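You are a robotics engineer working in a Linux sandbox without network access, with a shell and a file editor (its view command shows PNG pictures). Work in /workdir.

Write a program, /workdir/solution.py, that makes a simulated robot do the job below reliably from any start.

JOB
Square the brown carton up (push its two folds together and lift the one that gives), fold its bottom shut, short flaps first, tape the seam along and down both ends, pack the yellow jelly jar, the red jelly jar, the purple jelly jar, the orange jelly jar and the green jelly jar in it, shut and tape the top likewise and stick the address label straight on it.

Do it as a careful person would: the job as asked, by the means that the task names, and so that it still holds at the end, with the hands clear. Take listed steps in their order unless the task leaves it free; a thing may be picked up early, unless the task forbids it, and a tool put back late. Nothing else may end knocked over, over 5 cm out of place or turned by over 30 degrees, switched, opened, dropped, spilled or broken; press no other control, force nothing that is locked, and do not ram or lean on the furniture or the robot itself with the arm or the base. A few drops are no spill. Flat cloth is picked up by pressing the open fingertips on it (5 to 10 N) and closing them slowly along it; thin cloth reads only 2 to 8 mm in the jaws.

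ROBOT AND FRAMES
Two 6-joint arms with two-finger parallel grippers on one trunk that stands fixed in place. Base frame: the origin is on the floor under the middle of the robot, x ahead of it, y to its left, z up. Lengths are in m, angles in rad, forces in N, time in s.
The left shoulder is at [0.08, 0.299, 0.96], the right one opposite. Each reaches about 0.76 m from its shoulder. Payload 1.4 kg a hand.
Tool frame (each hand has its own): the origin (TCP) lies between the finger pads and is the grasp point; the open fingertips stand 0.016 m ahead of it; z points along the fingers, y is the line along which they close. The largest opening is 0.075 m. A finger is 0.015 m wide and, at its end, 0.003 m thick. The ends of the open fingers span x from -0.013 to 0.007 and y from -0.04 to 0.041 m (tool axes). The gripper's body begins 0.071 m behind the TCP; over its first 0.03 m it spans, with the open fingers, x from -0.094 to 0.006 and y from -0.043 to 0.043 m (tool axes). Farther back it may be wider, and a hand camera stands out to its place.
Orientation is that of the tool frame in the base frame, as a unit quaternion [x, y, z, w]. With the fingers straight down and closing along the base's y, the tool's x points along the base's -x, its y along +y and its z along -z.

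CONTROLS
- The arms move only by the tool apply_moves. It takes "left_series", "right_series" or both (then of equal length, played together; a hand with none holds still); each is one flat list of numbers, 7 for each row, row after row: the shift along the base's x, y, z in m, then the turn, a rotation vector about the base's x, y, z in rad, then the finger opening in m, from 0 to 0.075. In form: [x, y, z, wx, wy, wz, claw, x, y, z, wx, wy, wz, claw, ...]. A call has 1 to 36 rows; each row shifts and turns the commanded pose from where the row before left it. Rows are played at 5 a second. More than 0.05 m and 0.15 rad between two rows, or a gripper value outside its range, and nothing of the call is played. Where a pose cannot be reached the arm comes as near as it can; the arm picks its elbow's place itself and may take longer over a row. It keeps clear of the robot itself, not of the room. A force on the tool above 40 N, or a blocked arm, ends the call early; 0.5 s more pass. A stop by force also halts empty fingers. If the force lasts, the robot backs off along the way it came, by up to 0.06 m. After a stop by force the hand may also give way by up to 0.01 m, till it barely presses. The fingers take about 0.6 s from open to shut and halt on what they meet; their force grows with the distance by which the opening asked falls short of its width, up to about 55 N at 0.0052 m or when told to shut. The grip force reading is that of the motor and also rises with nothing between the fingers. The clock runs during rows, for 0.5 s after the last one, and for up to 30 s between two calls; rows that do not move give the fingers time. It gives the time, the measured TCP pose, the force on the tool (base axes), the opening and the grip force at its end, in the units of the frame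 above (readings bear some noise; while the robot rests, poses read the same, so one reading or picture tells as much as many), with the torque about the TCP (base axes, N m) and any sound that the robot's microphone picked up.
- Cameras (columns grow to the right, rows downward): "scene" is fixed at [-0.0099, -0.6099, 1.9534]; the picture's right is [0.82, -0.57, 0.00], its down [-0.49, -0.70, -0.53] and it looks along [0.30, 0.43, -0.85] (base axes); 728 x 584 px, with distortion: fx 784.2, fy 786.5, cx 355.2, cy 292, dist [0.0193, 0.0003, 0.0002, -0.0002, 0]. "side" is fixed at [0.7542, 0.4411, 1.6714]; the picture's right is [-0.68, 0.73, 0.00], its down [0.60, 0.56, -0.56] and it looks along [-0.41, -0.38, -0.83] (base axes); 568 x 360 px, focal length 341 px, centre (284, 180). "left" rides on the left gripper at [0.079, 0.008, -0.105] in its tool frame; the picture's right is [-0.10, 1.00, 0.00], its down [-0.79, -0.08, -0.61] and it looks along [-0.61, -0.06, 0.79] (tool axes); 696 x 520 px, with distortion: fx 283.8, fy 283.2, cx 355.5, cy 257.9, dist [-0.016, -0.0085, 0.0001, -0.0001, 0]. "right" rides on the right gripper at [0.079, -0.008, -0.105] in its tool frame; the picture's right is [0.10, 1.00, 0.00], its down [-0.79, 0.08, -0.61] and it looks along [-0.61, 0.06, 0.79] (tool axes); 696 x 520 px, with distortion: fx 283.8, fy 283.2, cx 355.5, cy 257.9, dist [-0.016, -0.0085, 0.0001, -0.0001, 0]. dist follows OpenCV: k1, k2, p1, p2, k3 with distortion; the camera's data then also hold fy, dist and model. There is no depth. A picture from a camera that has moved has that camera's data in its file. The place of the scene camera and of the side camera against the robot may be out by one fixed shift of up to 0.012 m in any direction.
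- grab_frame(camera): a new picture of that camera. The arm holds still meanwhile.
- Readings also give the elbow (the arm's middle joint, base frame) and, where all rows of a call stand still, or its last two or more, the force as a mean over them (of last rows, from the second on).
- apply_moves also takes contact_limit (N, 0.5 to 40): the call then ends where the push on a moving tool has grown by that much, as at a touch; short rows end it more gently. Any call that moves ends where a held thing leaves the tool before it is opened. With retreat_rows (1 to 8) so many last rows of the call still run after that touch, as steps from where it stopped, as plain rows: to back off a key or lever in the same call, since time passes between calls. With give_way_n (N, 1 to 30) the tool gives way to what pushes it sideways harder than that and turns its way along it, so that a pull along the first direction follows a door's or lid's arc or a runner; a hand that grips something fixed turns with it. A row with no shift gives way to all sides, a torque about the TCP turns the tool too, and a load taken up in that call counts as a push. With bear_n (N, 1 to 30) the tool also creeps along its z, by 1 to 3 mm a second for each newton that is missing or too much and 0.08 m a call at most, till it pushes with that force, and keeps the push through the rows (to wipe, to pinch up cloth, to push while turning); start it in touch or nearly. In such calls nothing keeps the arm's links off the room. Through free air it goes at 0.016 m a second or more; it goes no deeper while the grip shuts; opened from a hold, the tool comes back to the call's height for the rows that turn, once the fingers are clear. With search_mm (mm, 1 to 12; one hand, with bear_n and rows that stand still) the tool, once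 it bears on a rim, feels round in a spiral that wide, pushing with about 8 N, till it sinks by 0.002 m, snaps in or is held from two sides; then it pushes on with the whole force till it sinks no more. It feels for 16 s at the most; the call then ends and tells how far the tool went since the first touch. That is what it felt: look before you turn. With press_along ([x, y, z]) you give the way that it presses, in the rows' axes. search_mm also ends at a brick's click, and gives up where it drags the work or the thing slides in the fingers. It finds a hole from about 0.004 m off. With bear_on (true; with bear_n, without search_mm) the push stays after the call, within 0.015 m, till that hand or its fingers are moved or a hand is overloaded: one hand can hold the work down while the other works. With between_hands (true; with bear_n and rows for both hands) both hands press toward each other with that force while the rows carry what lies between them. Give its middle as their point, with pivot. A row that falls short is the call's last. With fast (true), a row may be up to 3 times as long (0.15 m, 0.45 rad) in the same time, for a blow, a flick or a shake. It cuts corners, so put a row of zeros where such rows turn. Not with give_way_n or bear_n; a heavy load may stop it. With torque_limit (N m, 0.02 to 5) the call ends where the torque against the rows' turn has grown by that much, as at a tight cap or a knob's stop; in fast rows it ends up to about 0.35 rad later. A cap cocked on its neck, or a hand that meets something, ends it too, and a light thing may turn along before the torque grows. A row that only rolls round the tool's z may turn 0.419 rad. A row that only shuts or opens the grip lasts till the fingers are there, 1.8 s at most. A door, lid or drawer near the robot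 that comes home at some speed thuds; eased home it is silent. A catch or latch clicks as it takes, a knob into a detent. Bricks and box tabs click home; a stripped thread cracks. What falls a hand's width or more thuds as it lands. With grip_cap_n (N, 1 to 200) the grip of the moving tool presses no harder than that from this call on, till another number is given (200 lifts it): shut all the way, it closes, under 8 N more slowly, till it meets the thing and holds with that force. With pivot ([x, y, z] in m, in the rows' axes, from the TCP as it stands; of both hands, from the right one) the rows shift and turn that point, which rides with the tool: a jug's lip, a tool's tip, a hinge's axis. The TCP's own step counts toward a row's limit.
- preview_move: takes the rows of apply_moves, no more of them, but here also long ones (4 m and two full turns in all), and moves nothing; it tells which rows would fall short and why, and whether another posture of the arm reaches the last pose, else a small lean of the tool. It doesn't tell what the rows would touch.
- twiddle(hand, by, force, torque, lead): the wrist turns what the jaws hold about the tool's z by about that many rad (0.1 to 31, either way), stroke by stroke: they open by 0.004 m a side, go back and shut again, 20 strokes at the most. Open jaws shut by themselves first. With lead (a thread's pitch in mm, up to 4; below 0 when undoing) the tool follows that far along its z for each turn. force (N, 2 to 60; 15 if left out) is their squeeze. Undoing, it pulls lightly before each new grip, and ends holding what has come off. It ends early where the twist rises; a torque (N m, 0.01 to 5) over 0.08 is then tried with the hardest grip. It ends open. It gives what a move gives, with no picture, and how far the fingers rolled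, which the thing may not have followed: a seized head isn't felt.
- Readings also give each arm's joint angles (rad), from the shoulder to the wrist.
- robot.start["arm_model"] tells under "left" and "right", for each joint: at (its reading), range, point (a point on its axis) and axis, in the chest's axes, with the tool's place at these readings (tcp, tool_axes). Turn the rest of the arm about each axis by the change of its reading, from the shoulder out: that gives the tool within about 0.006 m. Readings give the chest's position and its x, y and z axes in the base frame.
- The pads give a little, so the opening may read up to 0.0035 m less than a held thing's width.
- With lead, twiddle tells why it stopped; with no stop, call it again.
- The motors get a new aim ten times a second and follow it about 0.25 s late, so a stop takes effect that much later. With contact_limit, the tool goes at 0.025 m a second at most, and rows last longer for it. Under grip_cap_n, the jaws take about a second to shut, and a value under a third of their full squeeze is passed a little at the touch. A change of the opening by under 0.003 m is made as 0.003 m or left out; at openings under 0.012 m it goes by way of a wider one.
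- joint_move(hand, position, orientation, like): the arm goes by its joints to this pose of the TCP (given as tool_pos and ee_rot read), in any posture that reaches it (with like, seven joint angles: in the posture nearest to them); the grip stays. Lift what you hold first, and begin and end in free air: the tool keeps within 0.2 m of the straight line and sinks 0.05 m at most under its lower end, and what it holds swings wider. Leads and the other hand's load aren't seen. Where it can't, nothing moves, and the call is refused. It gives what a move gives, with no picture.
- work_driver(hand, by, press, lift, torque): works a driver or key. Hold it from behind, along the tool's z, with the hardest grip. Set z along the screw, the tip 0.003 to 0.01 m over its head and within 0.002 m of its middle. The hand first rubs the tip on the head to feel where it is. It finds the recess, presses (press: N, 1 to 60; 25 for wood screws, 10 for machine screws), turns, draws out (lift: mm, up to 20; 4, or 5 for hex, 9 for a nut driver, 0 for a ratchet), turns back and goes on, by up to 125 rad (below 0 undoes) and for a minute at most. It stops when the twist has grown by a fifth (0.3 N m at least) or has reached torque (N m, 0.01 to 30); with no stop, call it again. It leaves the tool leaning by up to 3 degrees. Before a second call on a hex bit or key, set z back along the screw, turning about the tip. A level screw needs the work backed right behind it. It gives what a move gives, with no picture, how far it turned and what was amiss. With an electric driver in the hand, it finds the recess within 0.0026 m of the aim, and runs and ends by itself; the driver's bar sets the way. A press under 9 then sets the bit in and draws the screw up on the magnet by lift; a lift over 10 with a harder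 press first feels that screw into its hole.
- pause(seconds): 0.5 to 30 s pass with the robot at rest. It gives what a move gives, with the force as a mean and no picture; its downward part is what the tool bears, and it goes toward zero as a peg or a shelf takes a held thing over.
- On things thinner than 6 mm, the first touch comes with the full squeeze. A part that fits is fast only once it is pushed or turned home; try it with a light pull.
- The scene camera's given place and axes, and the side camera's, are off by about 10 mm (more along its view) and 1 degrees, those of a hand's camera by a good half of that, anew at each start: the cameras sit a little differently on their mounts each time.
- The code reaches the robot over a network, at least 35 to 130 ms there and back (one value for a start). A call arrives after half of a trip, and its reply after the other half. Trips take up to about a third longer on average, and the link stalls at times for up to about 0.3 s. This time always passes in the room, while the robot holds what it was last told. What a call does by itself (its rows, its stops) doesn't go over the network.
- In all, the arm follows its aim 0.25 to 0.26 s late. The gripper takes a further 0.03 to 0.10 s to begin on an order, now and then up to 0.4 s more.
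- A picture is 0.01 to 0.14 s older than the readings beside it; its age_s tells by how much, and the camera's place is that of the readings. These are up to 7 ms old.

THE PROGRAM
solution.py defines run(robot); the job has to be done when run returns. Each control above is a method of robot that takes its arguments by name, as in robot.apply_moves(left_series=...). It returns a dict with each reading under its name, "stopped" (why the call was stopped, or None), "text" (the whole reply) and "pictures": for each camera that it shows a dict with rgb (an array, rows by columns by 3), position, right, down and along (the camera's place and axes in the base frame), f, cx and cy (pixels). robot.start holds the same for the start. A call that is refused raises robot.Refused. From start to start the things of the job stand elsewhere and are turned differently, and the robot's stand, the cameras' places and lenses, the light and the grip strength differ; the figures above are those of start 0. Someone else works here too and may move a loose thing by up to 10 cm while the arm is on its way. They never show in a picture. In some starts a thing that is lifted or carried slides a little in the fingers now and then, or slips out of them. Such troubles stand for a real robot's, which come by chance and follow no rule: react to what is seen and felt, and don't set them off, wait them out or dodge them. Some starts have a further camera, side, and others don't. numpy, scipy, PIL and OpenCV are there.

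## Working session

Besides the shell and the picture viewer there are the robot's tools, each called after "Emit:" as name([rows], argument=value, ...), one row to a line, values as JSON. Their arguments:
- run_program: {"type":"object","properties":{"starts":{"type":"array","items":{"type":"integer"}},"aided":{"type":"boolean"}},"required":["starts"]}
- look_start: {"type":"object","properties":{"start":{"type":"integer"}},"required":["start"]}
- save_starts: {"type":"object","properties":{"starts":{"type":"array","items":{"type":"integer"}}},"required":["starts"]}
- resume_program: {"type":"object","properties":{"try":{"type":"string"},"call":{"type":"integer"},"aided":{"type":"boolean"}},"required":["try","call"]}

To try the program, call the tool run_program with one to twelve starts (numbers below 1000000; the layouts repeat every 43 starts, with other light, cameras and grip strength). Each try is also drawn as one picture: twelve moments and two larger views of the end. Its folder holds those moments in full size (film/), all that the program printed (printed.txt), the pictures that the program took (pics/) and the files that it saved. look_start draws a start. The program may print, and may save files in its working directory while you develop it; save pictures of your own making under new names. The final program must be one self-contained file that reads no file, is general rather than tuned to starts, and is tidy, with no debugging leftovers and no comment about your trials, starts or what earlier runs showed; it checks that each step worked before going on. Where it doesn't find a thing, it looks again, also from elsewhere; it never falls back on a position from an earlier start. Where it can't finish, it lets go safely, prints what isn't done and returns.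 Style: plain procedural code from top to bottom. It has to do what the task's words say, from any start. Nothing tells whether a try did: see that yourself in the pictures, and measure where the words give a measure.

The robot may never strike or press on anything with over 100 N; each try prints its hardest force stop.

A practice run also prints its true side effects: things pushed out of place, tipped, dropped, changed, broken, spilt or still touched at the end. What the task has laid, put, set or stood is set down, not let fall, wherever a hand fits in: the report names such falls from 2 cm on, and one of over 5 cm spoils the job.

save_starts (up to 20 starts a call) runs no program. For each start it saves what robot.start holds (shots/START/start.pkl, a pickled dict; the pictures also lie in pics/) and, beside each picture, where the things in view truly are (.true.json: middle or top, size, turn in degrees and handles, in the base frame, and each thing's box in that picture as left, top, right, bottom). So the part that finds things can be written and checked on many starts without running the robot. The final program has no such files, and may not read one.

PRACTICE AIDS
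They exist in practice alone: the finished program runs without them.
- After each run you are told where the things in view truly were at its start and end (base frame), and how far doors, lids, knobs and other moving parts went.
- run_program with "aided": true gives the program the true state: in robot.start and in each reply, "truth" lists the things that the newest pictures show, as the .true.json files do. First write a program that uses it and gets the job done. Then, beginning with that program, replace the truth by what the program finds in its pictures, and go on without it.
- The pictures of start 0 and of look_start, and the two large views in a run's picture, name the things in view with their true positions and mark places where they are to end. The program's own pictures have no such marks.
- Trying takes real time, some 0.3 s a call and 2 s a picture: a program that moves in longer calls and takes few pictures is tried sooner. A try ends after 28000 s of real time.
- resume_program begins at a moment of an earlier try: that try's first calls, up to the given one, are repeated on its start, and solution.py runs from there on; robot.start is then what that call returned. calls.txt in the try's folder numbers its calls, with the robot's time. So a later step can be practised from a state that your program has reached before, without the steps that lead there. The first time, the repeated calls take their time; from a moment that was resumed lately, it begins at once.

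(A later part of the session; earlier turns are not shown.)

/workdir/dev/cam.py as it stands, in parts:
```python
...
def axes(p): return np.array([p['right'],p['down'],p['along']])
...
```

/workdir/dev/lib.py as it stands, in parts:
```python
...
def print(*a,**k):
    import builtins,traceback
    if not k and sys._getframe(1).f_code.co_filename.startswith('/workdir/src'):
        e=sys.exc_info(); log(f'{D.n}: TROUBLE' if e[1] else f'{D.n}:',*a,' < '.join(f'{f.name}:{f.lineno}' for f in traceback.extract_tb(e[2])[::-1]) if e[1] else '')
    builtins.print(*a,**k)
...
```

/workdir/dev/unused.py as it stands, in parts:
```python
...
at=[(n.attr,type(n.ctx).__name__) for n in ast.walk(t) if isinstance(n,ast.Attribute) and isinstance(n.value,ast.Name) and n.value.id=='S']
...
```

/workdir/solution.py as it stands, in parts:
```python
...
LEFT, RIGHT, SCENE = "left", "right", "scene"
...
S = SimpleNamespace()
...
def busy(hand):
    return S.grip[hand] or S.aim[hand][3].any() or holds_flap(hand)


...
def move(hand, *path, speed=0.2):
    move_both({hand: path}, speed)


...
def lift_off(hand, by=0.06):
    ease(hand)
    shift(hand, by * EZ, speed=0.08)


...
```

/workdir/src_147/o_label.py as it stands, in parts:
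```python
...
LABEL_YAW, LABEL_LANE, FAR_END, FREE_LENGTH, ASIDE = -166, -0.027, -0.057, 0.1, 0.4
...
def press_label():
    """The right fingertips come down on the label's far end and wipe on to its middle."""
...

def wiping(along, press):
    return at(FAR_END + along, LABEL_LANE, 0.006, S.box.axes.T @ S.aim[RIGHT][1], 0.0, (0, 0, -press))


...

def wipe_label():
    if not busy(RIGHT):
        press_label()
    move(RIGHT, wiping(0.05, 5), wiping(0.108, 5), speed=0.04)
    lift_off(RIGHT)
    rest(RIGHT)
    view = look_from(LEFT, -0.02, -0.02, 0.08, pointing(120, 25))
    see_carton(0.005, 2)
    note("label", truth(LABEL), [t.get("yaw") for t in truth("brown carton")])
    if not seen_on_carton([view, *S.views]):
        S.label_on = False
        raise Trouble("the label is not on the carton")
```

```bash
cd /workdir && sed -n '/^# -* .*mov/,/^def travel/p' solution.py | head -230
```

```text
# ---------------------------------------------------------------- moving the arms
# Poses are given as they truly are; the arm's errors are taken out on the way to the robot.

S = SimpleNamespace()


class Trouble(Exception):
    """A step did not work."""


def begin(robot):
    S.robot, S.reply, S.box, S.things = robot, robot.start, None, {}
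    S.errors = {LEFT: np.zeros(12), RIGHT: np.zeros(12), SCENE: np.zeros(6)}
    S.joints = {h: joint_readings(h, S.reply) for h in HANDS}
    S.slack = {h: np.zeros(6) for h in HANDS}
    S.trim = {h: np.zeros(6) for h in HANDS}
    S.load = {h: NO_LOAD for h in HANDS}
    S.held = {h: balls() for h in HANDS}
    S.grip = {h: None for h in HANDS}
    S.adrift, S.swaying, S.heard, S.taken_from = set(), False, "", {}
    S.packed, S.untaped, S.tape_holds = {h: [] for h in HANDS}, set(HANDS), False
    S.bent, S.straddle, S.label_on, S.label_slant, S.gun_place, S.attempt = np.zeros(4), STRADDLE, False, 0, None, 0
    S.aim = {h: (None, None, WIDE, NO_PUSH) for h in HANDS}
    S.command = {h: read_pose(h) for h in HANDS}
    S.aim = {h: (*where(h), min(opening(h), WIDE), NO_PUSH) for h in HANDS}


def call(name, **arguments):
    if name == "grab_frame" and S.swaying:
        call("pause", seconds=0.5)
    try:
        reply = getattr(S.robot, name)(**arguments)
    except S.robot.Refused as refusal:
        raise Trouble(f"the robot refused a call ({refusal})")
    S.swaying = name in ("apply_moves", "joint_move")
    S.heard += str(reply.get("heard", ""))
    S.reply = {**S.reply, **reply} if name == "grab_frame" else reply
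    for h in HANDS:
        q = joint_readings(h, S.reply)
        S.slack[h] = np.clip(S.slack[h] - (q - S.joints[h]), -BACKLASH, BACKLASH)
        S.joints[h] = q
    return reply


def read_pose(hand):
    return np.array(S.reply[hand + "_tool_pos"]), Rotation.from_quat(S.reply[hand + "_ee_rot"]).as_matrix()


def where(hand):
    q = S.joints[hand]
    return forward(hand, q + sag(q) + S.slack[hand] + S.errors[hand][:6] - FLEX * torques(hand, q, S.aim[hand][3]))


def opening(hand):
    return S.reply[hand + "_opening"]


def holds(hand, least, most):
    return least < opening(hand) < most and S.reply[hand + "_gripper_force"] > 10


def holds_flap(hand):
    return holds(hand, 0.001, 0.007)


def busy(hand):
    return S.grip[hand] or S.aim[hand][3].any() or holds_flap(hand)


def motor_angles(hand, p, R):
    q, stretch = inverse(hand, p, R)
    return q - sag(q) - S.errors[hand][:6], stretch


def limits(hand, margin=0.0):
    """The motors' least and greatest angles; a joint that lies beyond its reading meets its stop early."""
    offset = 1.4 * S.errors[hand][:6]
    return JOINT_LOW + margin - np.minimum(offset, 0), JOINT_HIGH - margin - np.maximum(offset, 0)


def reserve(hand, p, R):
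    """Least distance of any joint from its limit at this pose; below zero it is out of reach."""
    (q, stretch), (low, high) = motor_angles(hand, p, R), limits(hand)
    return min((q - low).min(), (high - q).min(), 8 * stretch)


def reachable(hand, waypoint):
    """The waypoint, turned about the fingertips or the held thing as far as the joints' limits need it."""
    p, R, *rest = waypoint
    if reserve(hand, p, R) > 0.03:
        return waypoint
    spot = S.grip[hand].p if S.grip[hand] else TIP
    low, high = limits(hand, 0.04)
    low[2] = STRETCHED

    def reached(q):
        return forward(hand, q + sag(q) + S.errors[hand][:6])

    def shortfall(q):
        place, axes = reached(q)
        return np.r_[place - p + (axes - R) @ spot, 0.01 * rotvec(axes @ R.T)]

    best = least_squares(shortfall, np.clip(motor_angles(hand, p, R)[0], low, high), bounds=(low, high))
    if np.linalg.norm(best.fun) > 0.012:
        raise Trouble(f"a place is out of the {hand} arm's reach")
    return *reached(best.x), *rest


def jacobian(hand, q):
    """Motion of the fingertips and turn of the hand per joint."""
    p, R = forward(hand, q)
    moved = [forward(hand, q + 1e-5 * d) for d in np.eye(6)]
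    return np.column_stack([np.r_[p1 - p + (R1 - R) @ TIP, rotvec(R1 @ R.T)] for p1, R1 in moved]) / 1e-5


def torques(hand, q, push):
    """What the joints exert to push with the fingertips and to bear the hand's load."""
    weight, middle = S.load[hand]
    lever = forward(hand, q)[1] @ (middle - TIP)
    return jacobian(hand, q).T @ (push + weight * np.r_[EZ, np.cross(lever, EZ)])


def command_for(hand, p, R, push):
    """The pose to command so that the soft arm rests at p, R while it exerts push."""
    q = motor_angles(hand, p, R)[0]
    if push.any() or S.load[hand][0]:
        give = torques(hand, q, push) * (1 / STIFFNESS + FLEX)
        q = q + give / max(1, np.linalg.norm(jacobian(hand, q)[:3] @ give) / MOST_GIVE)
    return forward(hand, np.clip(q + S.trim[hand], JOINT_LOW, JOINT_HIGH))


def pose(hand, p=None, R=None, claw=None, push=None):
    """A waypoint; what is left out stays as the hand is aimed now."""
    if push is not None and len(push) == 3:
        push = np.r_[push, 0, 0, 0]
    return tuple(old if new is None else new for old, new in zip(S.aim[hand], (p, R, claw, push)))


def blend(a, b, share):
    return a[0] + share * (b[0] - a[0]), turn(share * rotvec(b[1] @ a[1].T)) @ a[1]


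def between(a, b, share):
    return *blend(a, b, share), b[2], a[3] + share * (b[3] - a[3])


def rows_along(paths, speed):
    """Rows for hands that pass their waypoints together, at speed m/s."""
    rows, last = {h: [] for h in paths}, {h: S.aim[h] for h in paths}
    for k in range(max(map(len, paths.values()))):
        goal = {h: reachable(h, path[min(k, len(path) - 1)]) for h, path in paths.items()}
        count = max(max(np.linalg.norm(goal[h][0] - last[h][0]) / (speed / 5), np.linalg.norm(goal[h][3] - last[h][3]) / 3,
                        np.linalg.norm(rotvec(goal[h][1] @ last[h][1].T)) / min(0.13, 0.05 + speed / 2)) for h in paths)
        count = max(1, int(np.ceil(count - 1e-6)))
        for h in paths:
            rows[h] += [between(last[h], goal[h], (i + 1) / count) for i in range(count)]
        last = goal
    return rows


def aim_here(hand):
    """Aims the hand where it is, and gives the command that keeps it there."""
    S.trim[hand], S.aim[hand] = np.zeros(6), (*where(hand), S.aim[hand][2], NO_PUSH)
    return command_for(hand, *S.aim[hand][:2], NO_PUSH)


def command_anew(hand, p, R):
    """In free air: makes this the robot's commanded pose, whatever that was; tells if it could."""
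    with suppress(Trouble):
        call("joint_move", hand=hand, position=p.tolist(), orientation=Rotation.from_matrix(R).as_quat().tolist())
        S.command[hand] = p, R
        return True
    return False


def only_sagged(stopped, last_row):
    """After a move the robot may take the sag under a carried thing for a blocked arm, and let it sink; then it is lifted again."""
    for hand in HANDS:
        if S.grip[hand] and f"row {last_row} ({hand} hand): the arm was blocked;" in stopped and off_aim(hand) < 0.08:
            S.adrift.add(OTHER[hand])
            S.command[OTHER[hand]] = read_pose(OTHER[hand])
            return command_anew(hand, *S.command[hand])
    return False


def play(rows):
    for first in range(0, len(next(iter(rows.values()))), 36):
        series, commands = {}, {}
        for h in rows:
            commands[h], numbers = [S.command[h]], []
            for p, R, claw, push in rows[h][first:first + 36]:
                (p0, R0), (p1, R1) = commands[h][-1], command_for(h, p, R, push)
                share = 1 / max(1, np.linalg.norm(p1 - p0) / 0.049, np.linalg.norm(rotvec(R1 @ R0.T)) / 0.148)
                shift, spin = share * (p1 - p0), share * rotvec(R1 @ R0.T)
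                commands[h].append((p0 + shift, turn(spin) @ R0))
                numbers += [*shift, *spin, np.clip(claw, 0, WIDE)]
            series[h + "_series"] = [float(v) for v in numbers]
        stopped = call("apply_moves", **series)["stopped"]
        for h in rows:
            S.command[h], S.aim[h] = commands[h][-1], rows[h][:first + 36][-1]
            if any(key.startswith(h + " hand out of reach") for key in S.reply):
                S.adrift.add(h)
                stopped = stopped or (off_aim(h) > 0.025 and "out of reach")
        if stopped and not only_sagged(stopped, len(numbers) // 7):
            for h in HANDS:
                S.adrift.add(h)
                S.command[h] = aim_here(h)
            raise Trouble(f"a move was stopped ({stopped})")


def move_both(paths, speed=0.2):
    play(rows_along(paths, speed))


def together(*steps, speed):
    move_both({h: [step[h] for step in steps] for h in HANDS}, speed)


def move(hand, *path, speed=0.2):
    move_both({hand: path}, speed)


def push_with(hand, push):
    move(hand, pose(hand, push=push))


def shift(hand, by, claw=None, speed=0.2):
    move(hand, pose(hand, S.aim[hand][0] + by, claw=claw), speed=speed)
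```

```bash
cd /workdir && sed -n "/^def ease(/,/^$/p" solution.py && python3 - <<'E'
p='src/o_label.py'
s=open(p).read()
a='''def wiping(along, press):
    return at(FAR_END + along, LABEL_LANE, 0.006, S.box.axes.T'''
b='''def wiping(along, press, up=0.0):
    return at(FAR_END + along, LABEL_LANE, 0.006 + up, S.box.axes.T'''
assert s.count(a)==1; s=s.replace(a,b)
a='''def wipe_label():
    if not busy(RIGHT):
        press_label()
    move(RIGHT, wiping(0.05, 5), wiping(0.108, 5), speed=0.04)
'''
b='''def wipe_label():
    """The right fingertips wipe lightly to the label's near end, then press that half down firmly."""
    if not busy(RIGHT):
        press_label()
    move(RIGHT, wiping(0.05, 5), wiping(0.108, 5), speed=0.04)
    for along in (0.08, 0.106):
        lift_off(RIGHT, 0.012)
        move(RIGHT, wiping(along, 0, 0.012), wiping(along, 0), *[wiping(along, 11)] * 3, speed=0.06)
'''
assert s.count(a)==1; s=s.replace(a,b)
open(p,'w').write(s)
E
python3 build.py && python3 dev/unused.py && diff solution.py solution_147.py; python3 -c "import solution; print('ok')"; ls runs | grep -E "start30[0-9][0-9]$"; head -30 dev/dry.py
```

```text
def ease(*hands):
    """The hands stay, but push no more."""
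    for hand in hands:
        S.trim[hand] = np.zeros(6)
    move_both({h: [pose(h, push=NO_PUSH)] * 2 for h in hands})

2808 lines; longest 150
unused ['run'] twice {'LABEL', 'KINDS', 'GUN'}
S never read set() never set set()
2594,2595c2594,2595
< def wiping(along, press, up=0.0):
<     return at(FAR_END + along, LABEL_LANE, 0.006 + up, S.box.axes.T @ S.aim[RIGHT][1], 0.0, (0, 0, -press))
---
> def wiping(along, press):
>     return at(FAR_END + along, LABEL_LANE, 0.006, S.box.axes.T @ S.aim[RIGHT][1], 0.0, (0, 0, -press))
2617d2616
<     """The right fingertips wipe lightly to the label's near end, then press that half down firmly."""
2621,2623d2619
<     for along in (0.08, 0.106):
<         lift_off(RIGHT, 0.012)
<         move(RIGHT, wiping(along, 0, 0.012), wiping(along, 0), *[wiping(along, 11)] * 3, speed=0.06)
ok
"dry run of solution.py on a kinematic stand-in: catches reach problems and typos"
import sys,os,pickle,glob,shutil,re
os.makedirs('/tmp/dry/my',exist_ok=True); os.chdir('/tmp/dry'); [os.remove(f) for f in glob.glob('*.*')]
sys.path.insert(0,'/workdir/dev'); import lib; from lib import *
class Fake:
    class Refused(Exception): pass
    def __init__(s,n):
        s.start=pickle.load(open(f'/workdir/shots/{n}/start.pkl','rb')); s.r=dict(s.start); s.t=0; s.pics=s.start['pictures']; s.r.pop('pictures'); s.r['truth']=[]; s.r['stopped']=None; s.r['heard']='rip'
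    def sync(s):
        for h in HANDS:
            p,R=S.command[h]; q=inverse(h,p,R)[0]
            if S.aim[h][3].any() or S.load[h][0]: q=q-torques(h,q,S.aim[h][3])/STIFFNESS
            k=SIDE[h]; p,R=forward(h,q)
            s.r[h+'_joint angles']=[-k*q[0],q[1],0,q[2],q[3],k*q[4]+np.pi/2,-k*q[5]]; s.r[h+'_tool_pos']=p.tolist(); s.r[h+'_ee_rot']=Rotation.from_matrix(R).as_quat().tolist(); s.r[h+'_opening']=S.aim[h][2]; S.joints[h]=q
        S.reply=s.r
    def apply_moves(s,**k): s.r['time_s']+=0.5+max(len(v) for n,v in k.items() if 'series' in n)/35; return s.r
    def joint_move(s,**k): return s.r
    def pause(s,**k): return s.r
    def grab_frame(s,camera): return {**s.r,'pictures':{camera:s.pics[camera]}}
F=Fake(os.environ.get("START",17)); _p=lib._play; W={}
def _play(rows,**k):
    fn=[f.function for f in inspect.stack(0)[2:] if f.function not in('move','move_both','push_with','shift','settle','play')][0]
    for h,v in rows.items():
        for i in list(range(0,len(v),3))+[len(v)-1]:
            o=rows[OTHER[h]][i] if OTHER[h] in rows else S.aim[OTHER[h]]; g=pose_balls(h,v[i])
            m=W.setdefault((fn,h[0]),[9]*4)
            for j,x in enumerate((reserve(h,*v[i][:2]),gaps(g,ROBOT_BOXES).min(),gaps(g,[],pose_balls(OTHER[h],o)).min(),gaps(g,thing_boxes()+(carton_boxes() if os.environ.get('CB') else [])).min())): m[j]=min(m[j],x)
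    r=_p(rows,**k); F.sync(); return r
lib._play=_play; _i=lib.init
def init(*a,**k): _i(*a,**k); F.sync()
```

```bash
cd /workdir && cp solution.py solution_148.py && rm -rf src_148 && cp -r src src_148
```

```text
(no output)
```

Emit:
run_program(starts=[2185,445,3010,3012,3014,3017,3020,3023,3026,3029,3044,3048], aided=false)

```text
start 2185: the program ran to its end; ended at 1478 s after 998 calls; force stops 0; side effects: none; picture: runs/148_start2185/film.png
truly, at the start (base frame, m): brown carton middle [0.439, -0.116, 0.742], turned -90.0 degrees; jelly jar middle [0.68, 0.044, 0.772], turned 154.0 degrees; brown carton inside top [0.394, -0.116, 0.818], turned -90.0 degrees; jelly jar middle [0.456, 0.096, 0.772], turned -66.0 degrees; jelly jar middle [0.407, 0.291, 0.772], turned 63.0 degrees; jelly jar middle [0.486, -0.624, 0.772], turned -18.0 degrees; jelly jar middle [0.564, -0.642, 0.772], turned 17.0 degrees; address label middle [0.608, 0.156, 0.815], turned -92.0 degrees; brown carton back bottom flap middle [0.349, -0.265, 0.751], turned to 0.0 degrees (shut 90.0, open 0.0); brown carton right wall middle [0.438, -0.301, 0.744], turned to 2.0 degrees (shut 90.0, open 0.0); brown carton back wall middle [0.438, -0.266, 0.751], turned to 178.0 degrees (shut 90.0, open 0.0); gift tag box middle [0.62, 0.385, 0.755], turned -82.0 degrees; red tape gun middle [0.54, -0.474, 0.769], turned 4.0 degrees; brown carton back top flap middle [0.527, -0.266, 0.751], turned to 0.0 degrees (shut 90.0, open 0.0)
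truly, at the end (base frame, m): brown carton middle [0.518, -0.123, 0.792], turned -163.0 degrees; jelly jar middle [0.471, -0.104, 0.779], turned -139.0 degrees; brown carton inside top [0.496, -0.05, 0.748], turned -163.0 degrees; jelly jar middle [0.562, -0.013, 0.78], turned 139.0 degrees; jelly jar middle [0.418, -0.06, 0.78], turned -171.0 degrees; jelly jar middle [0.548, -0.077, 0.78], turned -133.0 degrees; jelly jar middle [0.484, -0.012, 0.776], turned -144.0 degrees; address label middle [0.481, -0.027, 0.845], turned -72.0 degrees; brown carton right top flap middle [0.423, -0.071, 0.839], turned to 89.9 degrees (shut 90.0, open 0.0); brown carton right wall middle [0.386, -0.083, 0.792], turned to 88.1 degrees (shut 90.0, open 0.0); brown carton front top flap middle [0.507, -0.087, 0.843], turned to 89.9 degrees (shut 90.0, open 0.0); brown carton back top flap middle [0.48, -0.014, 0.843], turned to 90.2 degrees (shut 90.0, open 0.0); brown carton back wall middle [0.469, 0.023, 0.792], turned to 91.9 degrees (shut 90.0, open 0.0); brown carton front bottom flap middle [0.507, -0.087, 0.742], turned to 90.0 degrees (shut 90.0, open 0.0); brown carton left top flap middle [0.564, -0.03, 0.839], turned to 89.9 degrees (shut 90.0, open 0.0); red tape gun middle [0.531, -0.478, 0.769], turned 6.0 degrees
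truly, parts that move: brown carton back bottom flap turns from 90 (shut) to 0 (open) degrees: 0 at the start, -12.8 to 90.3 on the way, 90 at the end; brown carton right wall turns from 90 (shut) to 0 (open) degrees: 2 at the start, 2 to 95 on the way, 88.1 at the end; brown carton back wall turns from 90 (shut) to 0 (open) degrees: 178 at the start, 69.2 to 178 on the way, 91.9 at the end; brown carton back top flap turns from 90 (shut) to 0 (open) degrees: 0 at the start, -7.9 to 90.3 on the way, 90.2 at the end; brown carton front bottom flap turns from 90 (shut) to 0 (open) degrees: 0 at the start, -10.5 to 90.3 on the way, 90 at the end; brown carton left bottom flap turns from 90 (shut) to 0 (open) degrees: 0 at the start, 0 to 105.5 on the way, 89.7 at the end; brown carton left wall turns from 90 (shut) to 0 (open) degrees: 2 at the start, 2 to 110.8 on the way, 88.1 at the end; brown carton right bottom flap turns from 90 (shut) to 0 (open) degrees: -0 at the start, -0.1 to 105.8 on the way, 89.7 at the end
The carton is packed, taped and labelled.

start 445: the program ran to its end; ended at 1291 s after 884 calls; force stops 0; side effects: none; picture: runs/148_start445/film.png
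truly, at the start (base frame, m): brown carton middle [0.434, 0.07, 0.742], turned -77.0 degrees; jelly jar middle [0.412, 0.297, 0.772], turned 63.0 degrees; brown carton inside top [0.391, 0.06, 0.818], turned -77.0 degrees; jelly jar middle [0.433, 0.383, 0.772], turned -144.0 degrees; jelly jar middle [0.624, 0.467, 0.772], turned 125.0 degrees; jelly jar middle [0.455, -0.353, 0.772], turned -101.0 degrees; jelly jar middle [0.402, -0.452, 0.772], turned -175.0 degrees; address label middle [0.617, 0.343, 0.815], turned -102.0 degrees; brown carton right bottom flap middle [0.394, -0.129, 0.744], turned to -0.0 degrees (shut 90.0, open 0.0); brown carton back bottom flap middle [0.382, -0.096, 0.751], turned to 0.0 degrees (shut 90.0, open 0.0); red tape gun middle [0.56, -0.233, 0.769], turned 2.0 degrees; parcel twine middle [0.66, -0.44, 0.778], turned -90.0 degrees; brown carton right wall middle [0.477, -0.11, 0.744], turned to 2.0 degrees (shut 90.0, open 0.0); brown carton back wall middle [0.468, -0.076, 0.751], turned to 178.0 degrees (shut 90.0, open 0.0)
truly, at the end (base frame, m): brown carton middle [0.522, -0.108, 0.792], turned -157.0 degrees; jelly jar middle [0.557, 0.004, 0.78], turned 35.0 degrees; brown carton inside top [0.493, -0.037, 0.748], turned -157.0 degrees; jelly jar middle [0.483, -0.023, 0.776], turned 51.0 degrees; jelly jar middle [0.471, -0.093, 0.78], turned 9.0 degrees; jelly jar middle [0.546, -0.062, 0.78], turned -38.0 degrees; address label middle [0.478, -0.013, 0.845], turned -68.0 degrees; brown carton right top flap middle [0.422, -0.065, 0.839], turned to 89.9 degrees (shut 90.0, open 0.0); brown carton right wall middle [0.387, -0.081, 0.792], turned to 88.2 degrees (shut 90.0, open 0.0); brown carton front top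 flap middle [0.507, -0.073, 0.843], turned to 89.9 degrees (shut 90.0, open 0.0); brown carton back wall middle [0.459, 0.032, 0.792], turned to 91.8 degrees (shut 90.0, open 0.0); brown carton back top flap middle [0.474, -0.003, 0.843], turned to 90.2 degrees (shut 90.0, open 0.0); red tape gun middle [0.566, -0.241, 0.769], turned 4.0 degrees; brown carton front bottom flap middle [0.507, -0.073, 0.742], turned to 90.0 degrees (shut 90.0, open 0.0); brown carton left top flap middle [0.559, -0.011, 0.839], turned to 89.9 degrees (shut 90.0, open 0.0); brown carton back bottom flap middle [0.474, -0.003, 0.742], turned to 90.0 degrees (shut 90.0, open 0.0)
truly, parts that move: brown carton right bottom flap turns from 90 (shut) to 0 (open) degrees: -0 at the start, -1.2 to 97.5 on the way, 89.7 at the end; brown carton back bottom flap turns from 90 (shut) to 0 (open) degrees: 0 at the start, -13.6 to 90.3 on the way, 90 at the end; brown carton right wall turns from 90 (shut) to 0 (open) degrees: 2 at the start, 2 to 93.9 on the way, 88.2 at the end; brown carton back wall turns from 90 (shut) to 0 (open) degrees: 178 at the start, 68.3 to 178 on the way, 91.8 at the end; brown carton left bottom flap turns from 90 (shut) to 0 (open) degrees: 0 at the start, 0 to 102.6 on the way, 89.7 at the end; brown carton left wall turns from 90 (shut) to 0 (open) degrees: 2 at the start, 2 to 111.7 on the way, 88.2 at the end; brown carton left top flap turns from 90 (shut) to 0 (open) degrees: 0 at the start, -0.8 to 103.2 on the way, 89.9 at the end; brown carton front bottom flap turns from 90 (shut) to 0 (open) degrees: 0 at the start, -9.4 to 90.3 on the way, 90 at the end
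The carton is packed, taped and labelled.

start 3010: the program ran to its end; ended at 1356 s after 873 calls; force stops 0; side effects: none; picture: runs/148_start3010/film.png
truly, at the start (base frame, m): brown carton middle [0.471, 0.103, 0.742], turned -99.0 degrees; jelly jar middle [0.396, 0.29, 0.772], turned 55.0 degrees; brown carton inside top [0.427, 0.11, 0.818], turned -99.0 degrees; jelly jar middle [0.346, 0.448, 0.772], turned -96.0 degrees; jelly jar middle [0.46, 0.433, 0.772], turned 130.0 degrees; jelly jar middle [0.391, -0.45, 0.772], turned 171.0 degrees; jelly jar middle [0.492, -0.428, 0.772], turned 122.0 degrees; address label middle [0.542, 0.301, 0.815], turned -89.0 degrees; red tape gun middle [0.499, -0.254, 0.769], turned 5.0 degrees; parcel twine middle [0.61, -0.44, 0.778], turned -90.0 degrees; gift tag box middle [0.57, 0.585, 0.755], turned -82.0 degrees; brown carton right bottom flap middle [0.358, -0.066, 0.744], turned to -0.0 degrees (shut 90.0, open 0.0); brown carton right wall middle [0.442, -0.08, 0.744], turned to 2.0 degrees (shut 90.0, open 0.0); label feeder middle [0.568, 0.302, 0.777], turned -89.0 degrees; brown carton left bottom flap middle [0.393, 0.151, 0.748], turned to 0.0 degrees (shut 90.0, open 0.0)
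truly, at the end (base frame, m): brown carton middle [0.512, -0.122, 0.792], turned -164.0 degrees; jelly jar middle [0.558, -0.013, 0.78], turned -137.0 degrees; brown carton inside top [0.491, -0.048, 0.748], turned -164.0 degrees; jelly jar middle [0.414, -0.057, 0.78], turned -109.0 degrees; jelly jar middle [0.486, -0.033, 0.776], turned -52.0 degrees; jelly jar middle [0.465, -0.101, 0.779], turned -66.0 degrees; jelly jar middle [0.54, -0.081, 0.779], turned -155.0 degrees; address label middle [0.477, -0.02, 0.845], turned -76.0 degrees; brown carton right top flap middle [0.418, -0.068, 0.839], turned to 89.9 degrees (shut 90.0, open 0.0); brown carton right wall middle [0.381, -0.08, 0.792], turned to 88.1 degrees (shut 90.0, open 0.0); brown carton front top flap middle [0.502, -0.085, 0.843], turned to 90.1 degrees (shut 90.0, open 0.0); red tape gun middle [0.511, -0.254, 0.769], turned 6.0 degrees; brown carton back top flap middle [0.476, -0.012, 0.843], turned to 90.2 degrees (shut 90.0, open 0.0); label feeder middle [0.568, 0.302, 0.777], turned -89.0 degrees; brown carton back wall middle [0.465, 0.024, 0.792], turned to 91.9 degrees (shut 90.0, open 0.0); brown carton front bottom flap middle [0.502, -0.085, 0.742], turned to 90.0 degrees (shut 90.0, open 0.0)
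truly, parts that move: brown carton right bottom flap turns from 90 (shut) to 0 (open) degrees: -0 at the start, -1.6 to 102.7 on the way, 89.7 at the end; brown carton right wall turns from 90 (shut) to 0 (open) degrees: 2 at the start, 2 to 92.9 on the way, 88.1 at the end; brown carton left bottom flap turns from 90 (shut) to 0 (open) degrees: 0 at the start, 0 to 99.8 on the way, 89.7 at the end; brown carton front bottom flap turns from 90 (shut) to 0 (open) degrees: 0 at the start, -9.6 to 90.3 on the way, 90 at the end; brown carton left wall turns from 90 (shut) to 0 (open) degrees: 2 at the start, 2 to 108.8 on the way, 88.1 at the end; brown carton left top flap turns from 90 (shut) to 0 (open) degrees: 0 at the start, -1.3 to 104.6 on the way, 89.9 at the end; brown carton right top flap turns from 90 (shut) to 0 (open) degrees: -0 at the start, -0 to 109.7 on the way, 89.9 at the end; brown carton back bottom flap turns from 90 (shut) to 0 (open) degrees: 0 at the start, -12.8 to 90.3 on the way, 90 at the end
The carton is packed, taped and labelled.

start 3012: the program ran to its end; ended at 1334 s after 923 calls; force stops 0; side effects: none; picture: runs/148_start3012/film.png
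truly, at the start (base frame, m): brown carton middle [0.495, 0.085, 0.742], turned -90.0 degrees; jelly jar middle [0.414, 0.472, 0.772], turned -6.0 degrees; brown carton inside top [0.45, 0.085, 0.818], turned -90.0 degrees; jelly jar middle [0.374, 0.347, 0.772], turned 90.0 degrees; jelly jar middle [0.682, 0.167, 0.772], turned -81.0 degrees; jelly jar middle [0.408, -0.485, 0.772], turned -178.0 degrees; jelly jar middle [0.54, -0.455, 0.772], turned 132.0 degrees; address label middle [0.59, 0.305, 0.815], turned -90.0 degrees; red tape gun middle [0.539, -0.303, 0.769], turned 5.0 degrees; brown carton right bottom flap middle [0.41, -0.1, 0.744], turned to -0.0 degrees (shut 90.0, open 0.0); parcel twine middle [0.66, -0.49, 0.778], turned -90.0 degrees; gift tag box middle [0.62, 0.535, 0.755], turned -82.0 degrees; brown carton back bottom flap middle [0.406, -0.065, 0.751], turned to 0.0 degrees (shut 90.0, open 0.0)
truly, at the end (base frame, m): brown carton middle [0.509, -0.11, 0.792], turned -162.0 degrees; jelly jar middle [0.553, 0.003, 0.78], turned 169.0 degrees; brown carton inside top [0.484, -0.037, 0.748], turned -162.0 degrees; jelly jar middle [0.405, -0.048, 0.78], turned 100.0 degrees; jelly jar middle [0.479, -0.022, 0.776], turned -169.0 degrees; jelly jar middle [0.47, -0.087, 0.779], turned -50.0 degrees; jelly jar middle [0.536, -0.066, 0.779], turned 169.0 degrees; address label middle [0.478, -0.009, 0.845], turned -72.0 degrees; brown carton right top flap middle [0.413, -0.06, 0.839], turned to 89.9 degrees (shut 90.0, open 0.0); brown carton right wall middle [0.377, -0.073, 0.792], turned to 89.0 degrees (shut 90.0, open 0.0); brown carton front top flap middle [0.496, -0.073, 0.843], turned to 90.0 degrees (shut 90.0, open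 0.0); red tape gun middle [0.535, -0.302, 0.769], turned 6.0 degrees; brown carton back top flap middle [0.47, -0.001, 0.843], turned to 90.2 degrees (shut 90.0, open 0.0); brown carton back wall middle [0.457, 0.035, 0.792], turned to 91.0 degrees (shut 90.0, open 0.0); brown carton front bottom flap middle [0.496, -0.073, 0.742], turned to 90.0 degrees (shut 90.0, open 0.0); brown carton left top flap middle [0.553, -0.014, 0.839], turned to 89.9 degrees (shut 90.0, open 0.0)
truly, parts that move: brown carton right bottom flap turns from 90 (shut) to 0 (open) degrees: -0 at the start, -0 to 106.2 on the way, 89.7 at the end; brown carton back bottom flap turns from 90 (shut) to 0 (open) degrees: 0 at the start, -10.2 to 90.3 on the way, 90 at the end; brown carton left bottom flap turns from 90 (shut) to 0 (open) degrees: 0 at the start, 0 to 98.5 on the way, 89.7 at the end; brown carton front bottom flap turns from 90 (shut) to 0 (open) degrees: 0 at the start, -10.6 to 90.3 on the way, 90 at the end; brown carton left wall turns from 90 (shut) to 0 (open) degrees: 2 at the start, 2 to 111.3 on the way, 89 at the end; brown carton right wall turns from 90 (shut) to 0 (open) degrees: 2 at the start, 2 to 89.3 on the way, 89 at the end; brown carton back wall turns from 90 (shut) to 0 (open) degrees: 178 at the start, 68.7 to 178 on the way, 91 at the end; brown carton left top flap turns from 90 (shut) to 0 (open) degrees: 0 at the start, -0.7 to 108.6 on the way, 89.9 at the end
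pack jar: the purple jar is no longer between the fingers
pack jar: the purple jar cannot be gripped
The carton is packed, taped and labelled.

start 3014: the program ran to its end; ended at 1284 s after 845 calls; force stops 0; side effects: none; picture: runs/148_start3014/film.png
truly, at the start (base frame, m): brown carton middle [0.416, 0.067, 0.742], turned -65.0 degrees; jelly jar middle [0.46, 0.36, 0.772], turned 28.0 degrees; brown carton inside top [0.376, 0.047, 0.818], turned -65.0 degrees; jelly jar middle [0.375, 0.329, 0.772], turned -161.0 degrees; jelly jar middle [0.466, 0.452, 0.772], turned -132.0 degrees; jelly jar middle [0.463, -0.444, 0.772], turned 30.0 degrees; jelly jar middle [0.35, -0.408, 0.772], turned 159.0 degrees; address label middle [0.58, 0.339, 0.815], turned -92.0 degrees; parcel twine middle [0.61, -0.44, 0.778], turned -90.0 degrees; red tape gun middle [0.536, -0.251, 0.769], turned 9.0 degrees; brown carton right bottom flap middle [0.418, -0.137, 0.744], turned to -0.0 degrees (shut 90.0, open 0.0); brown carton back bottom flap middle [0.4, -0.107, 0.751], turned to 0.0 degrees (shut 90.0, open 0.0); gift tag box middle [0.57, 0.585, 0.755], turned -82.0 degrees; brown carton right wall middle [0.495, -0.101, 0.744], turned to 2.0 degrees (shut 90.0, open 0.0)
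truly, at the end (base frame, m): brown carton middle [0.506, -0.112, 0.792], turned -160.0 degrees; jelly jar middle [0.541, 0.0, 0.78], turned 142.0 degrees; brown carton inside top [0.48, -0.039, 0.748], turned -160.0 degrees; jelly jar middle [0.398, -0.055, 0.78], turned -150.0 degrees; jelly jar middle [0.473, -0.026, 0.776], turned 48.0 degrees; jelly jar middle [0.456, -0.095, 0.78], turned 109.0 degrees; jelly jar middle [0.528, -0.068, 0.779], turned -72.0 degrees; address label middle [0.465, -0.017, 0.845], turned -71.0 degrees; brown carton right top flap middle [0.408, -0.064, 0.839], turned to 89.9 degrees (shut 90.0, open 0.0); brown carton right wall middle [0.373, -0.078, 0.792], turned to 88.2 degrees (shut 90.0, open 0.0); brown carton front top flap middle [0.493, -0.076, 0.843], turned to 90.0 degrees (shut 90.0, open 0.0); brown carton back wall middle [0.449, 0.031, 0.792], turned to 91.8 degrees (shut 90.0, open 0.0); brown carton back top flap middle [0.462, -0.005, 0.843], turned to 90.2 degrees (shut 90.0, open 0.0); red tape gun middle [0.529, -0.252, 0.769], turned 10.0 degrees; label feeder middle [0.606, 0.338, 0.777], turned -92.0 degrees; brown carton front bottom flap middle [0.493, -0.076, 0.742], turned to 90.0 degrees (shut 90.0, open 0.0)
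truly, parts that move: brown carton right bottom flap turns from 90 (shut) to 0 (open) degrees: -0 at the start, -1.5 to 98.4 on the way, 89.7 at the end; brown carton back bottom flap turns from 90 (shut) to 0 (open) degrees: 0 at the start, -12.7 to 90.3 on the way, 90 at the end; brown carton right wall turns from 90 (shut) to 0 (open) degrees: 2 at the start, 2 to 110.9 on the way, 88.2 at the end; brown carton left wall turns from 90 (shut) to 0 (open) degrees: 2 at the start, 2 to 110.9 on the way, 88.2 at the end; brown carton left top flap turns from 90 (shut) to 0 (open) degrees: 0 at the start, -0.9 to 107.2 on the way, 89.9 at the end; brown carton front top flap turns from 90 (shut) to 0 (open) degrees: 0 at the start, -12.5 to 90.3 on the way, 90 at the end; brown carton left bottom flap turns from 90 (shut) to 0 (open) degrees: 0 at the start, 0 to 105.5 on the way, 89.7 at the end; brown carton front bottom flap turns from 90 (shut) to 0 (open) degrees: 0 at the start, -9.6 to 90.3 on the way, 90 at the end
The carton is packed, taped and labelled.

start 3017: the program ran to its end; ended at 1347 s after 870 calls; force stops 0; side effects: none; picture: runs/148_start3017/film.png
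truly, at the start (base frame, m): brown carton middle [0.455, 0.071, 0.742], turned -74.0 degrees; jelly jar middle [0.406, 0.324, 0.772], turned -109.0 degrees; brown carton inside top [0.412, 0.059, 0.818], turned -74.0 degrees; jelly jar middle [0.512, 0.311, 0.772], turned -89.0 degrees; jelly jar middle [0.464, 0.475, 0.772], turned 110.0 degrees; jelly jar middle [0.479, -0.423, 0.772], turned 3.0 degrees; jelly jar middle [0.572, -0.377, 0.772], turned 57.0 degrees; address label middle [0.607, 0.332, 0.815], turned -79.0 degrees; red tape gun middle [0.535, -0.24, 0.769], turned 2.0 degrees; brown carton right bottom flap middle [0.424, -0.13, 0.744], turned to -0.0 degrees (shut 90.0, open 0.0); brown carton back bottom flap middle [0.41, -0.098, 0.751], turned to 0.0 degrees (shut 90.0, open 0.0); parcel twine middle [0.66, -0.44, 0.778], turned -90.0 degrees
truly, at the end (base frame, m): brown carton middle [0.509, -0.11, 0.792], turned -160.0 degrees; jelly jar middle [0.545, 0.0, 0.78], turned 102.0 degrees; brown carton inside top [0.482, -0.038, 0.748], turned -160.0 degrees; jelly jar middle [0.405, -0.053, 0.78], turned -166.0 degrees; jelly jar middle [0.479, -0.025, 0.776], turned -73.0 degrees; jelly jar middle [0.461, -0.094, 0.779], turned 59.0 degrees; jelly jar middle [0.533, -0.06, 0.78], turned 66.0 degrees; address label middle [0.468, -0.016, 0.845], turned -71.0 degrees; brown carton right top flap middle [0.411, -0.064, 0.839], turned to 89.9 degrees (shut 90.0, open 0.0); brown carton right wall middle [0.376, -0.077, 0.792], turned to 88.7 degrees (shut 90.0, open 0.0); brown carton front top flap middle [0.495, -0.074, 0.843], turned to 89.7 degrees (shut 90.0, open 0.0); brown carton back wall middle [0.452, 0.033, 0.792], turned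 to 91.3 degrees (shut 90.0, open 0.0); brown carton back top flap middle [0.466, -0.003, 0.843], turned to 90.2 degrees (shut 90.0, open 0.0); red tape gun middle [0.542, -0.245, 0.769], turned 4.0 degrees; brown carton front bottom flap middle [0.495, -0.074, 0.742], turned to 90.0 degrees (shut 90.0, open 0.0); brown carton back bottom flap middle [0.466, -0.003, 0.742], turned to 90.0 degrees (shut 90.0, open 0.0)
truly, parts that move: brown carton right bottom flap turns from 90 (shut) to 0 (open) degrees: -0 at the start, -0.1 to 105.2 on the way, 89.7 at the end; brown carton back bottom flap turns from 90 (shut) to 0 (open) degrees: 0 at the start, -14.4 to 90.3 on the way, 90 at the end; brown carton left bottom flap turns from 90 (shut) to 0 (open) degrees: 0 at the start, -0.5 to 108.8 on the way, 89.7 at the end; brown carton left wall turns from 90 (shut) to 0 (open) degrees: 2 at the start, 2 to 112.4 on the way, 88.7 at the end; brown carton left top flap turns from 90 (shut) to 0 (open) degrees: 0 at the start, -0.6 to 109.7 on the way, 89.9 at the end; brown carton right wall turns from 90 (shut) to 0 (open) degrees: 2 at the start, 2 to 93.6 on the way, 88.7 at the end; brown carton front bottom flap turns from 90 (shut) to 0 (open) degrees: 0 at the start, -8.7 to 90.3 on the way, 90 at the end; brown carton back wall turns from 90 (shut) to 0 (open) degrees: 178 at the start, 67.6 to 178 on the way, 91.3 at the end
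The carton is packed, taped and labelled.

start 3020: the program ran to its end; ended at 1352 s after 873 calls; force stops 0; side effects: none; picture: runs/148_start3020/film.png
truly, at the start (base frame, m): brown carton middle [0.465, 0.047, 0.742], turned -96.0 degrees; jelly jar middle [0.398, 0.305, 0.772], turned -22.0 degrees; brown carton inside top [0.421, 0.052, 0.818], turned -96.0 degrees; jelly jar middle [0.511, 0.502, 0.772], turned 117.0 degrees; jelly jar middle [0.392, 0.499, 0.772], turned -81.0 degrees; jelly jar middle [0.561, -0.433, 0.772], turned -18.0 degrees; jelly jar middle [0.432, -0.482, 0.772], turned -1.0 degrees; address label middle [0.584, 0.342, 0.815], turned -86.0 degrees; brown carton back bottom flap middle [0.362, -0.093, 0.751], turned to 0.0 degrees (shut 90.0, open 0.0); brown carton front bottom flap middle [0.377, 0.056, 0.742], turned to 0.0 degrees (shut 90.0, open 0.0); brown carton left bottom flap middle [0.384, 0.091, 0.748], turned to 0.0 degrees (shut 90.0, open 0.0); brown carton back wall middle [0.45, -0.102, 0.751], turned to 178.0 degrees (shut 90.0, open 0.0); brown carton left wall middle [0.469, 0.082, 0.748], turned to 2.0 degrees (shut 90.0, open 0.0); brown carton back top flap middle [0.539, -0.111, 0.751], turned to 0.0 degrees (shut 90.0, open 0.0); brown carton front top flap middle [0.553, 0.038, 0.742], turned to 0.0 degrees (shut 90.0, open 0.0); brown carton left top flap middle [0.553, 0.074, 0.748], turned to 0.0 degrees (shut 90.0, open 0.0)
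truly, at the end (base frame, m): brown carton middle [0.523, -0.123, 0.792], turned -164.0 degrees; jelly jar middle [0.57, -0.014, 0.78], turned 173.0 degrees; jelly jar middle [0.423, -0.055, 0.78], turned 33.0 degrees; jelly jar middle [0.497, -0.032, 0.776], turned 82.0 degrees; jelly jar middle [0.474, -0.104, 0.78], turned 3.0 degrees; address label middle [0.489, -0.026, 0.845], turned -75.0 degrees; brown carton right top flap middle [0.428, -0.069, 0.839], turned to 89.9 degrees (shut 90.0, open 0.0); brown carton right wall middle [0.392, -0.08, 0.792], turned to 88.2 degrees (shut 90.0, open 0.0); brown carton front top flap middle [0.512, -0.086, 0.843], turned to 89.8 degrees (shut 90.0, open 0.0); brown carton back wall middle [0.476, 0.024, 0.792], turned to 91.8 degrees (shut 90.0, open 0.0); brown carton back top flap middle [0.486, -0.013, 0.843], turned to 90.2 degrees (shut 90.0, open 0.0); red tape gun middle [0.563, -0.273, 0.769], turned -3.0 degrees; label feeder middle [0.61, 0.343, 0.777], turned -86.0 degrees; brown carton front bottom flap middle [0.512, -0.086, 0.742], turned to 90.0 degrees (shut 90.0, open 0.0); brown carton left top flap middle [0.57, -0.03, 0.839], turned to 89.9 degrees (shut 90.0, open 0.0); brown carton back bottom flap middle [0.486, -0.013, 0.742], turned to 90.0 degrees (shut 90.0, open 0.0)
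truly, parts that move: brown carton back bottom flap turns from 90 (shut) to 0 (open) degrees: 0 at the start, -14.9 to 90.3 on the way, 90 at the end; brown carton front bottom flap turns from 90 (shut) to 0 (open) degrees: 0 at the start, -9.6 to 90.3 on the way, 90 at the end; brown carton left bottom flap turns from 90 (shut) to 0 (open) degrees: 0 at the start, 0 to 94.2 on the way, 89.7 at the end; brown carton back wall turns from 90 (shut) to 0 (open) degrees: 178 at the start, 71.3 to 178 on the way, 91.8 at the end; brown carton left wall turns from 90 (shut) to 0 (open) degrees: 2 at the start, 2 to 108.7 on the way, 88.2 at the end; brown carton back top flap turns from 90 (shut) to 0 (open) degrees: 0 at the start, -6.6 to 90.3 on the way, 90.2 at the end; brown carton front top flap turns from 90 (shut) to 0 (open) degrees: 0 at the start, -20.5 to 90.3 on the way, 89.8 at the end; brown carton left top flap turns from 90 (shut) to 0 (open) degrees: 0 at the start, -1.3 to 104.2 on the way, 89.9 at the end
The carton is packed, taped and labelled.

start 3023: the program ran to its end; ended at 1477 s after 967 calls; force stops 0; side effects: none; picture: runs/148_start3023/film.png
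truly, at the start (base frame, m): brown carton middle [0.495, -0.015, 0.742], turned -90.0 degrees; jelly jar middle [0.442, 0.396, 0.772], turned 54.0 degrees; brown carton inside top [0.45, -0.015, 0.818], turned -90.0 degrees; jelly jar middle [0.482, 0.197, 0.772], turned 25.0 degrees; jelly jar middle [0.594, 0.333, 0.772], turned 154.0 degrees; jelly jar middle [0.408, -0.604, 0.772], turned -163.0 degrees; jelly jar middle [0.573, -0.525, 0.772], turned 169.0 degrees; address label middle [0.59, 0.205, 0.815], turned -90.0 degrees; red tape gun middle [0.539, -0.403, 0.769], turned 5.0 degrees; brown carton right bottom flap middle [0.41, -0.2, 0.744], turned to -0.0 degrees (shut 90.0, open 0.0); brown carton back bottom flap middle [0.406, -0.165, 0.751], turned to 0.0 degrees (shut 90.0, open 0.0); gift tag box middle [0.62, 0.435, 0.755], turned -82.0 degrees; brown carton back wall middle [0.495, -0.165, 0.751], turned to 178.0 degrees (shut 90.0, open 0.0)
truly, at the end (base frame, m): brown carton middle [0.537, -0.142, 0.792], turned -159.0 degrees; jelly jar middle [0.575, -0.027, 0.78], turned -118.0 degrees; jelly jar middle [0.436, -0.082, 0.78], turned 167.0 degrees; jelly jar middle [0.505, -0.054, 0.776], turned -115.0 degrees; jelly jar middle [0.489, -0.123, 0.779], turned -81.0 degrees; jelly jar middle [0.551, -0.097, 0.779], turned -177.0 degrees; address label middle [0.5, -0.043, 0.845], turned -70.0 degrees; brown carton right top flap middle [0.44, -0.096, 0.839], turned to 89.9 degrees (shut 90.0, open 0.0); brown carton right wall middle [0.405, -0.11, 0.792], turned to 89.5 degrees (shut 90.0, open 0.0); brown carton front top flap middle [0.523, -0.106, 0.843], turned to 89.8 degrees (shut 90.0, open 0.0); brown carton back top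 flap middle [0.495, -0.034, 0.843], turned to 90.2 degrees (shut 90.0, open 0.0); red tape gun middle [0.533, -0.405, 0.769], turned 5.0 degrees; brown carton front bottom flap middle [0.523, -0.106, 0.742], turned to 90.0 degrees (shut 90.0, open 0.0); brown carton back wall middle [0.481, 0.002, 0.792], turned to 90.5 degrees (shut 90.0, open 0.0); label feeder middle [0.616, 0.205, 0.777], turned -90.0 degrees; brown carton left top flap middle [0.578, -0.044, 0.839], turned to 89.9 degrees (shut 90.0, open 0.0)
truly, parts that move: brown carton right bottom flap turns from 90 (shut) to 0 (open) degrees: -0 at the start, -1.1 to 102.5 on the way, 89.7 at the end; brown carton back bottom flap turns from 90 (shut) to 0 (open) degrees: 0 at the start, -14.1 to 90.3 on the way, 90 at the end; brown carton back wall turns from 90 (shut) to 0 (open) degrees: 178 at the start, 70.7 to 178 on the way, 90.5 at the end; brown carton right wall turns from 90 (shut) to 0 (open) degrees: 2 at the start, 2 to 90.6 on the way, 89.5 at the end; brown carton right top flap turns from 90 (shut) to 0 (open) degrees: -0 at the start, -0 to 109.7 on the way, 89.9 at the end; brown carton back top flap turns from 90 (shut) to 0 (open) degrees: 0 at the start, -7.6 to 90.3 on the way, 90.2 at the end; brown carton left bottom flap turns from 90 (shut) to 0 (open) degrees: 0 at the start, 0 to 98.8 on the way, 89.7 at the end; brown carton front bottom flap turns from 90 (shut) to 0 (open) degrees: 0 at the start, -9.5 to 90.3 on the way, 90 at the end
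pack jar: the green jar cannot be gripped
The carton is packed, taped and labelled.

start 3026: the program ran to its end; ended at 1453 s after 1015 calls; force stops 0; side effects: none; picture: runs/148_start3026/film.png
truly, at the start (base frame, m): brown carton middle [0.492, 0.057, 0.742], turned -64.0 degrees; jelly jar middle [0.482, 0.541, 0.772], turned -118.0 degrees; brown carton inside top [0.452, 0.037, 0.818], turned -64.0 degrees; jelly jar middle [0.416, 0.315, 0.772], turned 5.0 degrees; jelly jar middle [0.423, 0.429, 0.772], turned -1.0 degrees; jelly jar middle [0.408, -0.508, 0.772], turned 69.0 degrees; jelly jar middle [0.522, -0.468, 0.772], turned -83.0 degrees; address label middle [0.553, 0.332, 0.815], turned -123.0 degrees; brown carton left bottom flap middle [0.4, 0.051, 0.748], turned to 0.0 degrees (shut 90.0, open 0.0); brown carton left wall middle [0.476, 0.089, 0.748], turned to 2.0 degrees (shut 90.0, open 0.0); brown carton front bottom flap middle [0.412, 0.018, 0.742], turned to 0.0 degrees (shut 90.0, open 0.0); label feeder middle [0.575, 0.318, 0.777], turned -123.0 degrees; brown carton left top flap middle [0.552, 0.126, 0.748], turned to 0.0 degrees (shut 90.0, open 0.0); brown carton front top flap middle [0.571, 0.097, 0.742], turned to 0.0 degrees (shut 90.0, open 0.0); red tape gun middle [0.556, -0.276, 0.769], turned 12.0 degrees; brown carton right bottom flap middle [0.497, -0.146, 0.744], turned to -0.0 degrees (shut 90.0, open 0.0)
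truly, at the end (base frame, m): brown carton middle [0.515, -0.107, 0.792], turned -158.0 degrees; jelly jar middle [0.553, 0.003, 0.78], turned -23.0 degrees; brown carton inside top [0.487, -0.036, 0.748], turned -158.0 degrees; jelly jar middle [0.413, -0.052, 0.78], turned 85.0 degrees; jelly jar middle [0.482, -0.023, 0.776], turned 179.0 degrees; jelly jar middle [0.466, -0.09, 0.779], turned -158.0 degrees; jelly jar middle [0.537, -0.059, 0.779], turned -24.0 degrees; address label middle [0.472, -0.015, 0.846], turned -71.0 degrees; brown carton right top flap middle [0.416, -0.063, 0.839], turned to 89.9 degrees (shut 90.0, open 0.0); brown carton right wall middle [0.381, -0.078, 0.792], turned to 88.3 degrees (shut 90.0, open 0.0); brown carton front top flap middle [0.501, -0.072, 0.843], turned to 89.8 degrees (shut 90.0, open 0.0); brown carton back wall middle [0.454, 0.034, 0.792], turned to 91.7 degrees (shut 90.0, open 0.0); brown carton back top flap middle [0.468, -0.002, 0.843], turned to 90.2 degrees (shut 90.0, open 0.0); label feeder middle [0.575, 0.319, 0.777], turned -123.0 degrees; red tape gun middle [0.561, -0.28, 0.769], turned 13.0 degrees; brown carton front bottom flap middle [0.501, -0.072, 0.742], turned to 90.0 degrees (shut 90.0, open 0.0)
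truly, parts that move: brown carton left bottom flap turns from 90 (shut) to 0 (open) degrees: 0 at the start, 0 to 98.7 on the way, 89.7 at the end; brown carton left wall turns from 90 (shut) to 0 (open) degrees: 2 at the start, 2 to 111.6 on the way, 88.3 at the end; brown carton front bottom flap turns from 90 (shut) to 0 (open) degrees: 0 at the start, -10.7 to 90.3 on the way, 90 at the end; brown carton left top flap turns from 90 (shut) to 0 (open) degrees: 0 at the start, -0.7 to 104.9 on the way, 89.9 at the end; brown carton front top flap turns from 90 (shut) to 0 (open) degrees: 0 at the start, -20.8 to 90.3 on the way, 89.8 at the end; brown carton right bottom flap turns from 90 (shut) to 0 (open) degrees: -0 at the start, -0.1 to 103.6 on the way, 89.7 at the end; brown carton back bottom flap turns from 90 (shut) to 0 (open) degrees: 0 at the start, -12.6 to 90.3 on the way, 90 at the end; brown carton back wall turns from 90 (shut) to 0 (open) degrees: 178 at the start, 68.4 to 178 on the way, 91.7 at the end
shut and tape: the far flap is jammed
The carton is packed, taped and labelled.

start 3029: the program ran to its end; ended at 1360 s after 931 calls; force stops 0; side effects: none; picture: runs/148_start3029/film.png
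truly, at the start (base frame, m): brown carton middle [0.445, -0.015, 0.742], turned -90.0 degrees; jelly jar middle [0.467, 0.13, 0.772], turned 1.0 degrees; brown carton inside top [0.4, -0.015, 0.818], turned -90.0 degrees; jelly jar middle [0.424, 0.219, 0.772], turned 160.0 degrees; jelly jar middle [0.413, 0.328, 0.772], turned 97.0 degrees; jelly jar middle [0.313, -0.53, 0.772], turned 24.0 degrees; jelly jar middle [0.51, -0.565, 0.772], turned -152.0 degrees; address label middle [0.54, 0.205, 0.815], turned -90.0 degrees; red tape gun middle [0.489, -0.403, 0.769], turned 5.0 degrees; brown carton right bottom flap middle [0.36, -0.2, 0.744], turned to -0.0 degrees (shut 90.0, open 0.0); gift tag box middle [0.57, 0.435, 0.755], turned -82.0 degrees; brown carton back bottom flap middle [0.356, -0.165, 0.751], turned to 0.0 degrees (shut 90.0, open 0.0); brown carton right wall middle [0.445, -0.2, 0.744], turned to 2.0 degrees (shut 90.0, open 0.0); parcel twine middle [0.61, -0.59, 0.778], turned -90.0 degrees; brown carton back wall middle [0.445, -0.165, 0.751], turned to 178.0 degrees (shut 90.0, open 0.0); label feeder middle [0.566, 0.205, 0.777], turned -90.0 degrees
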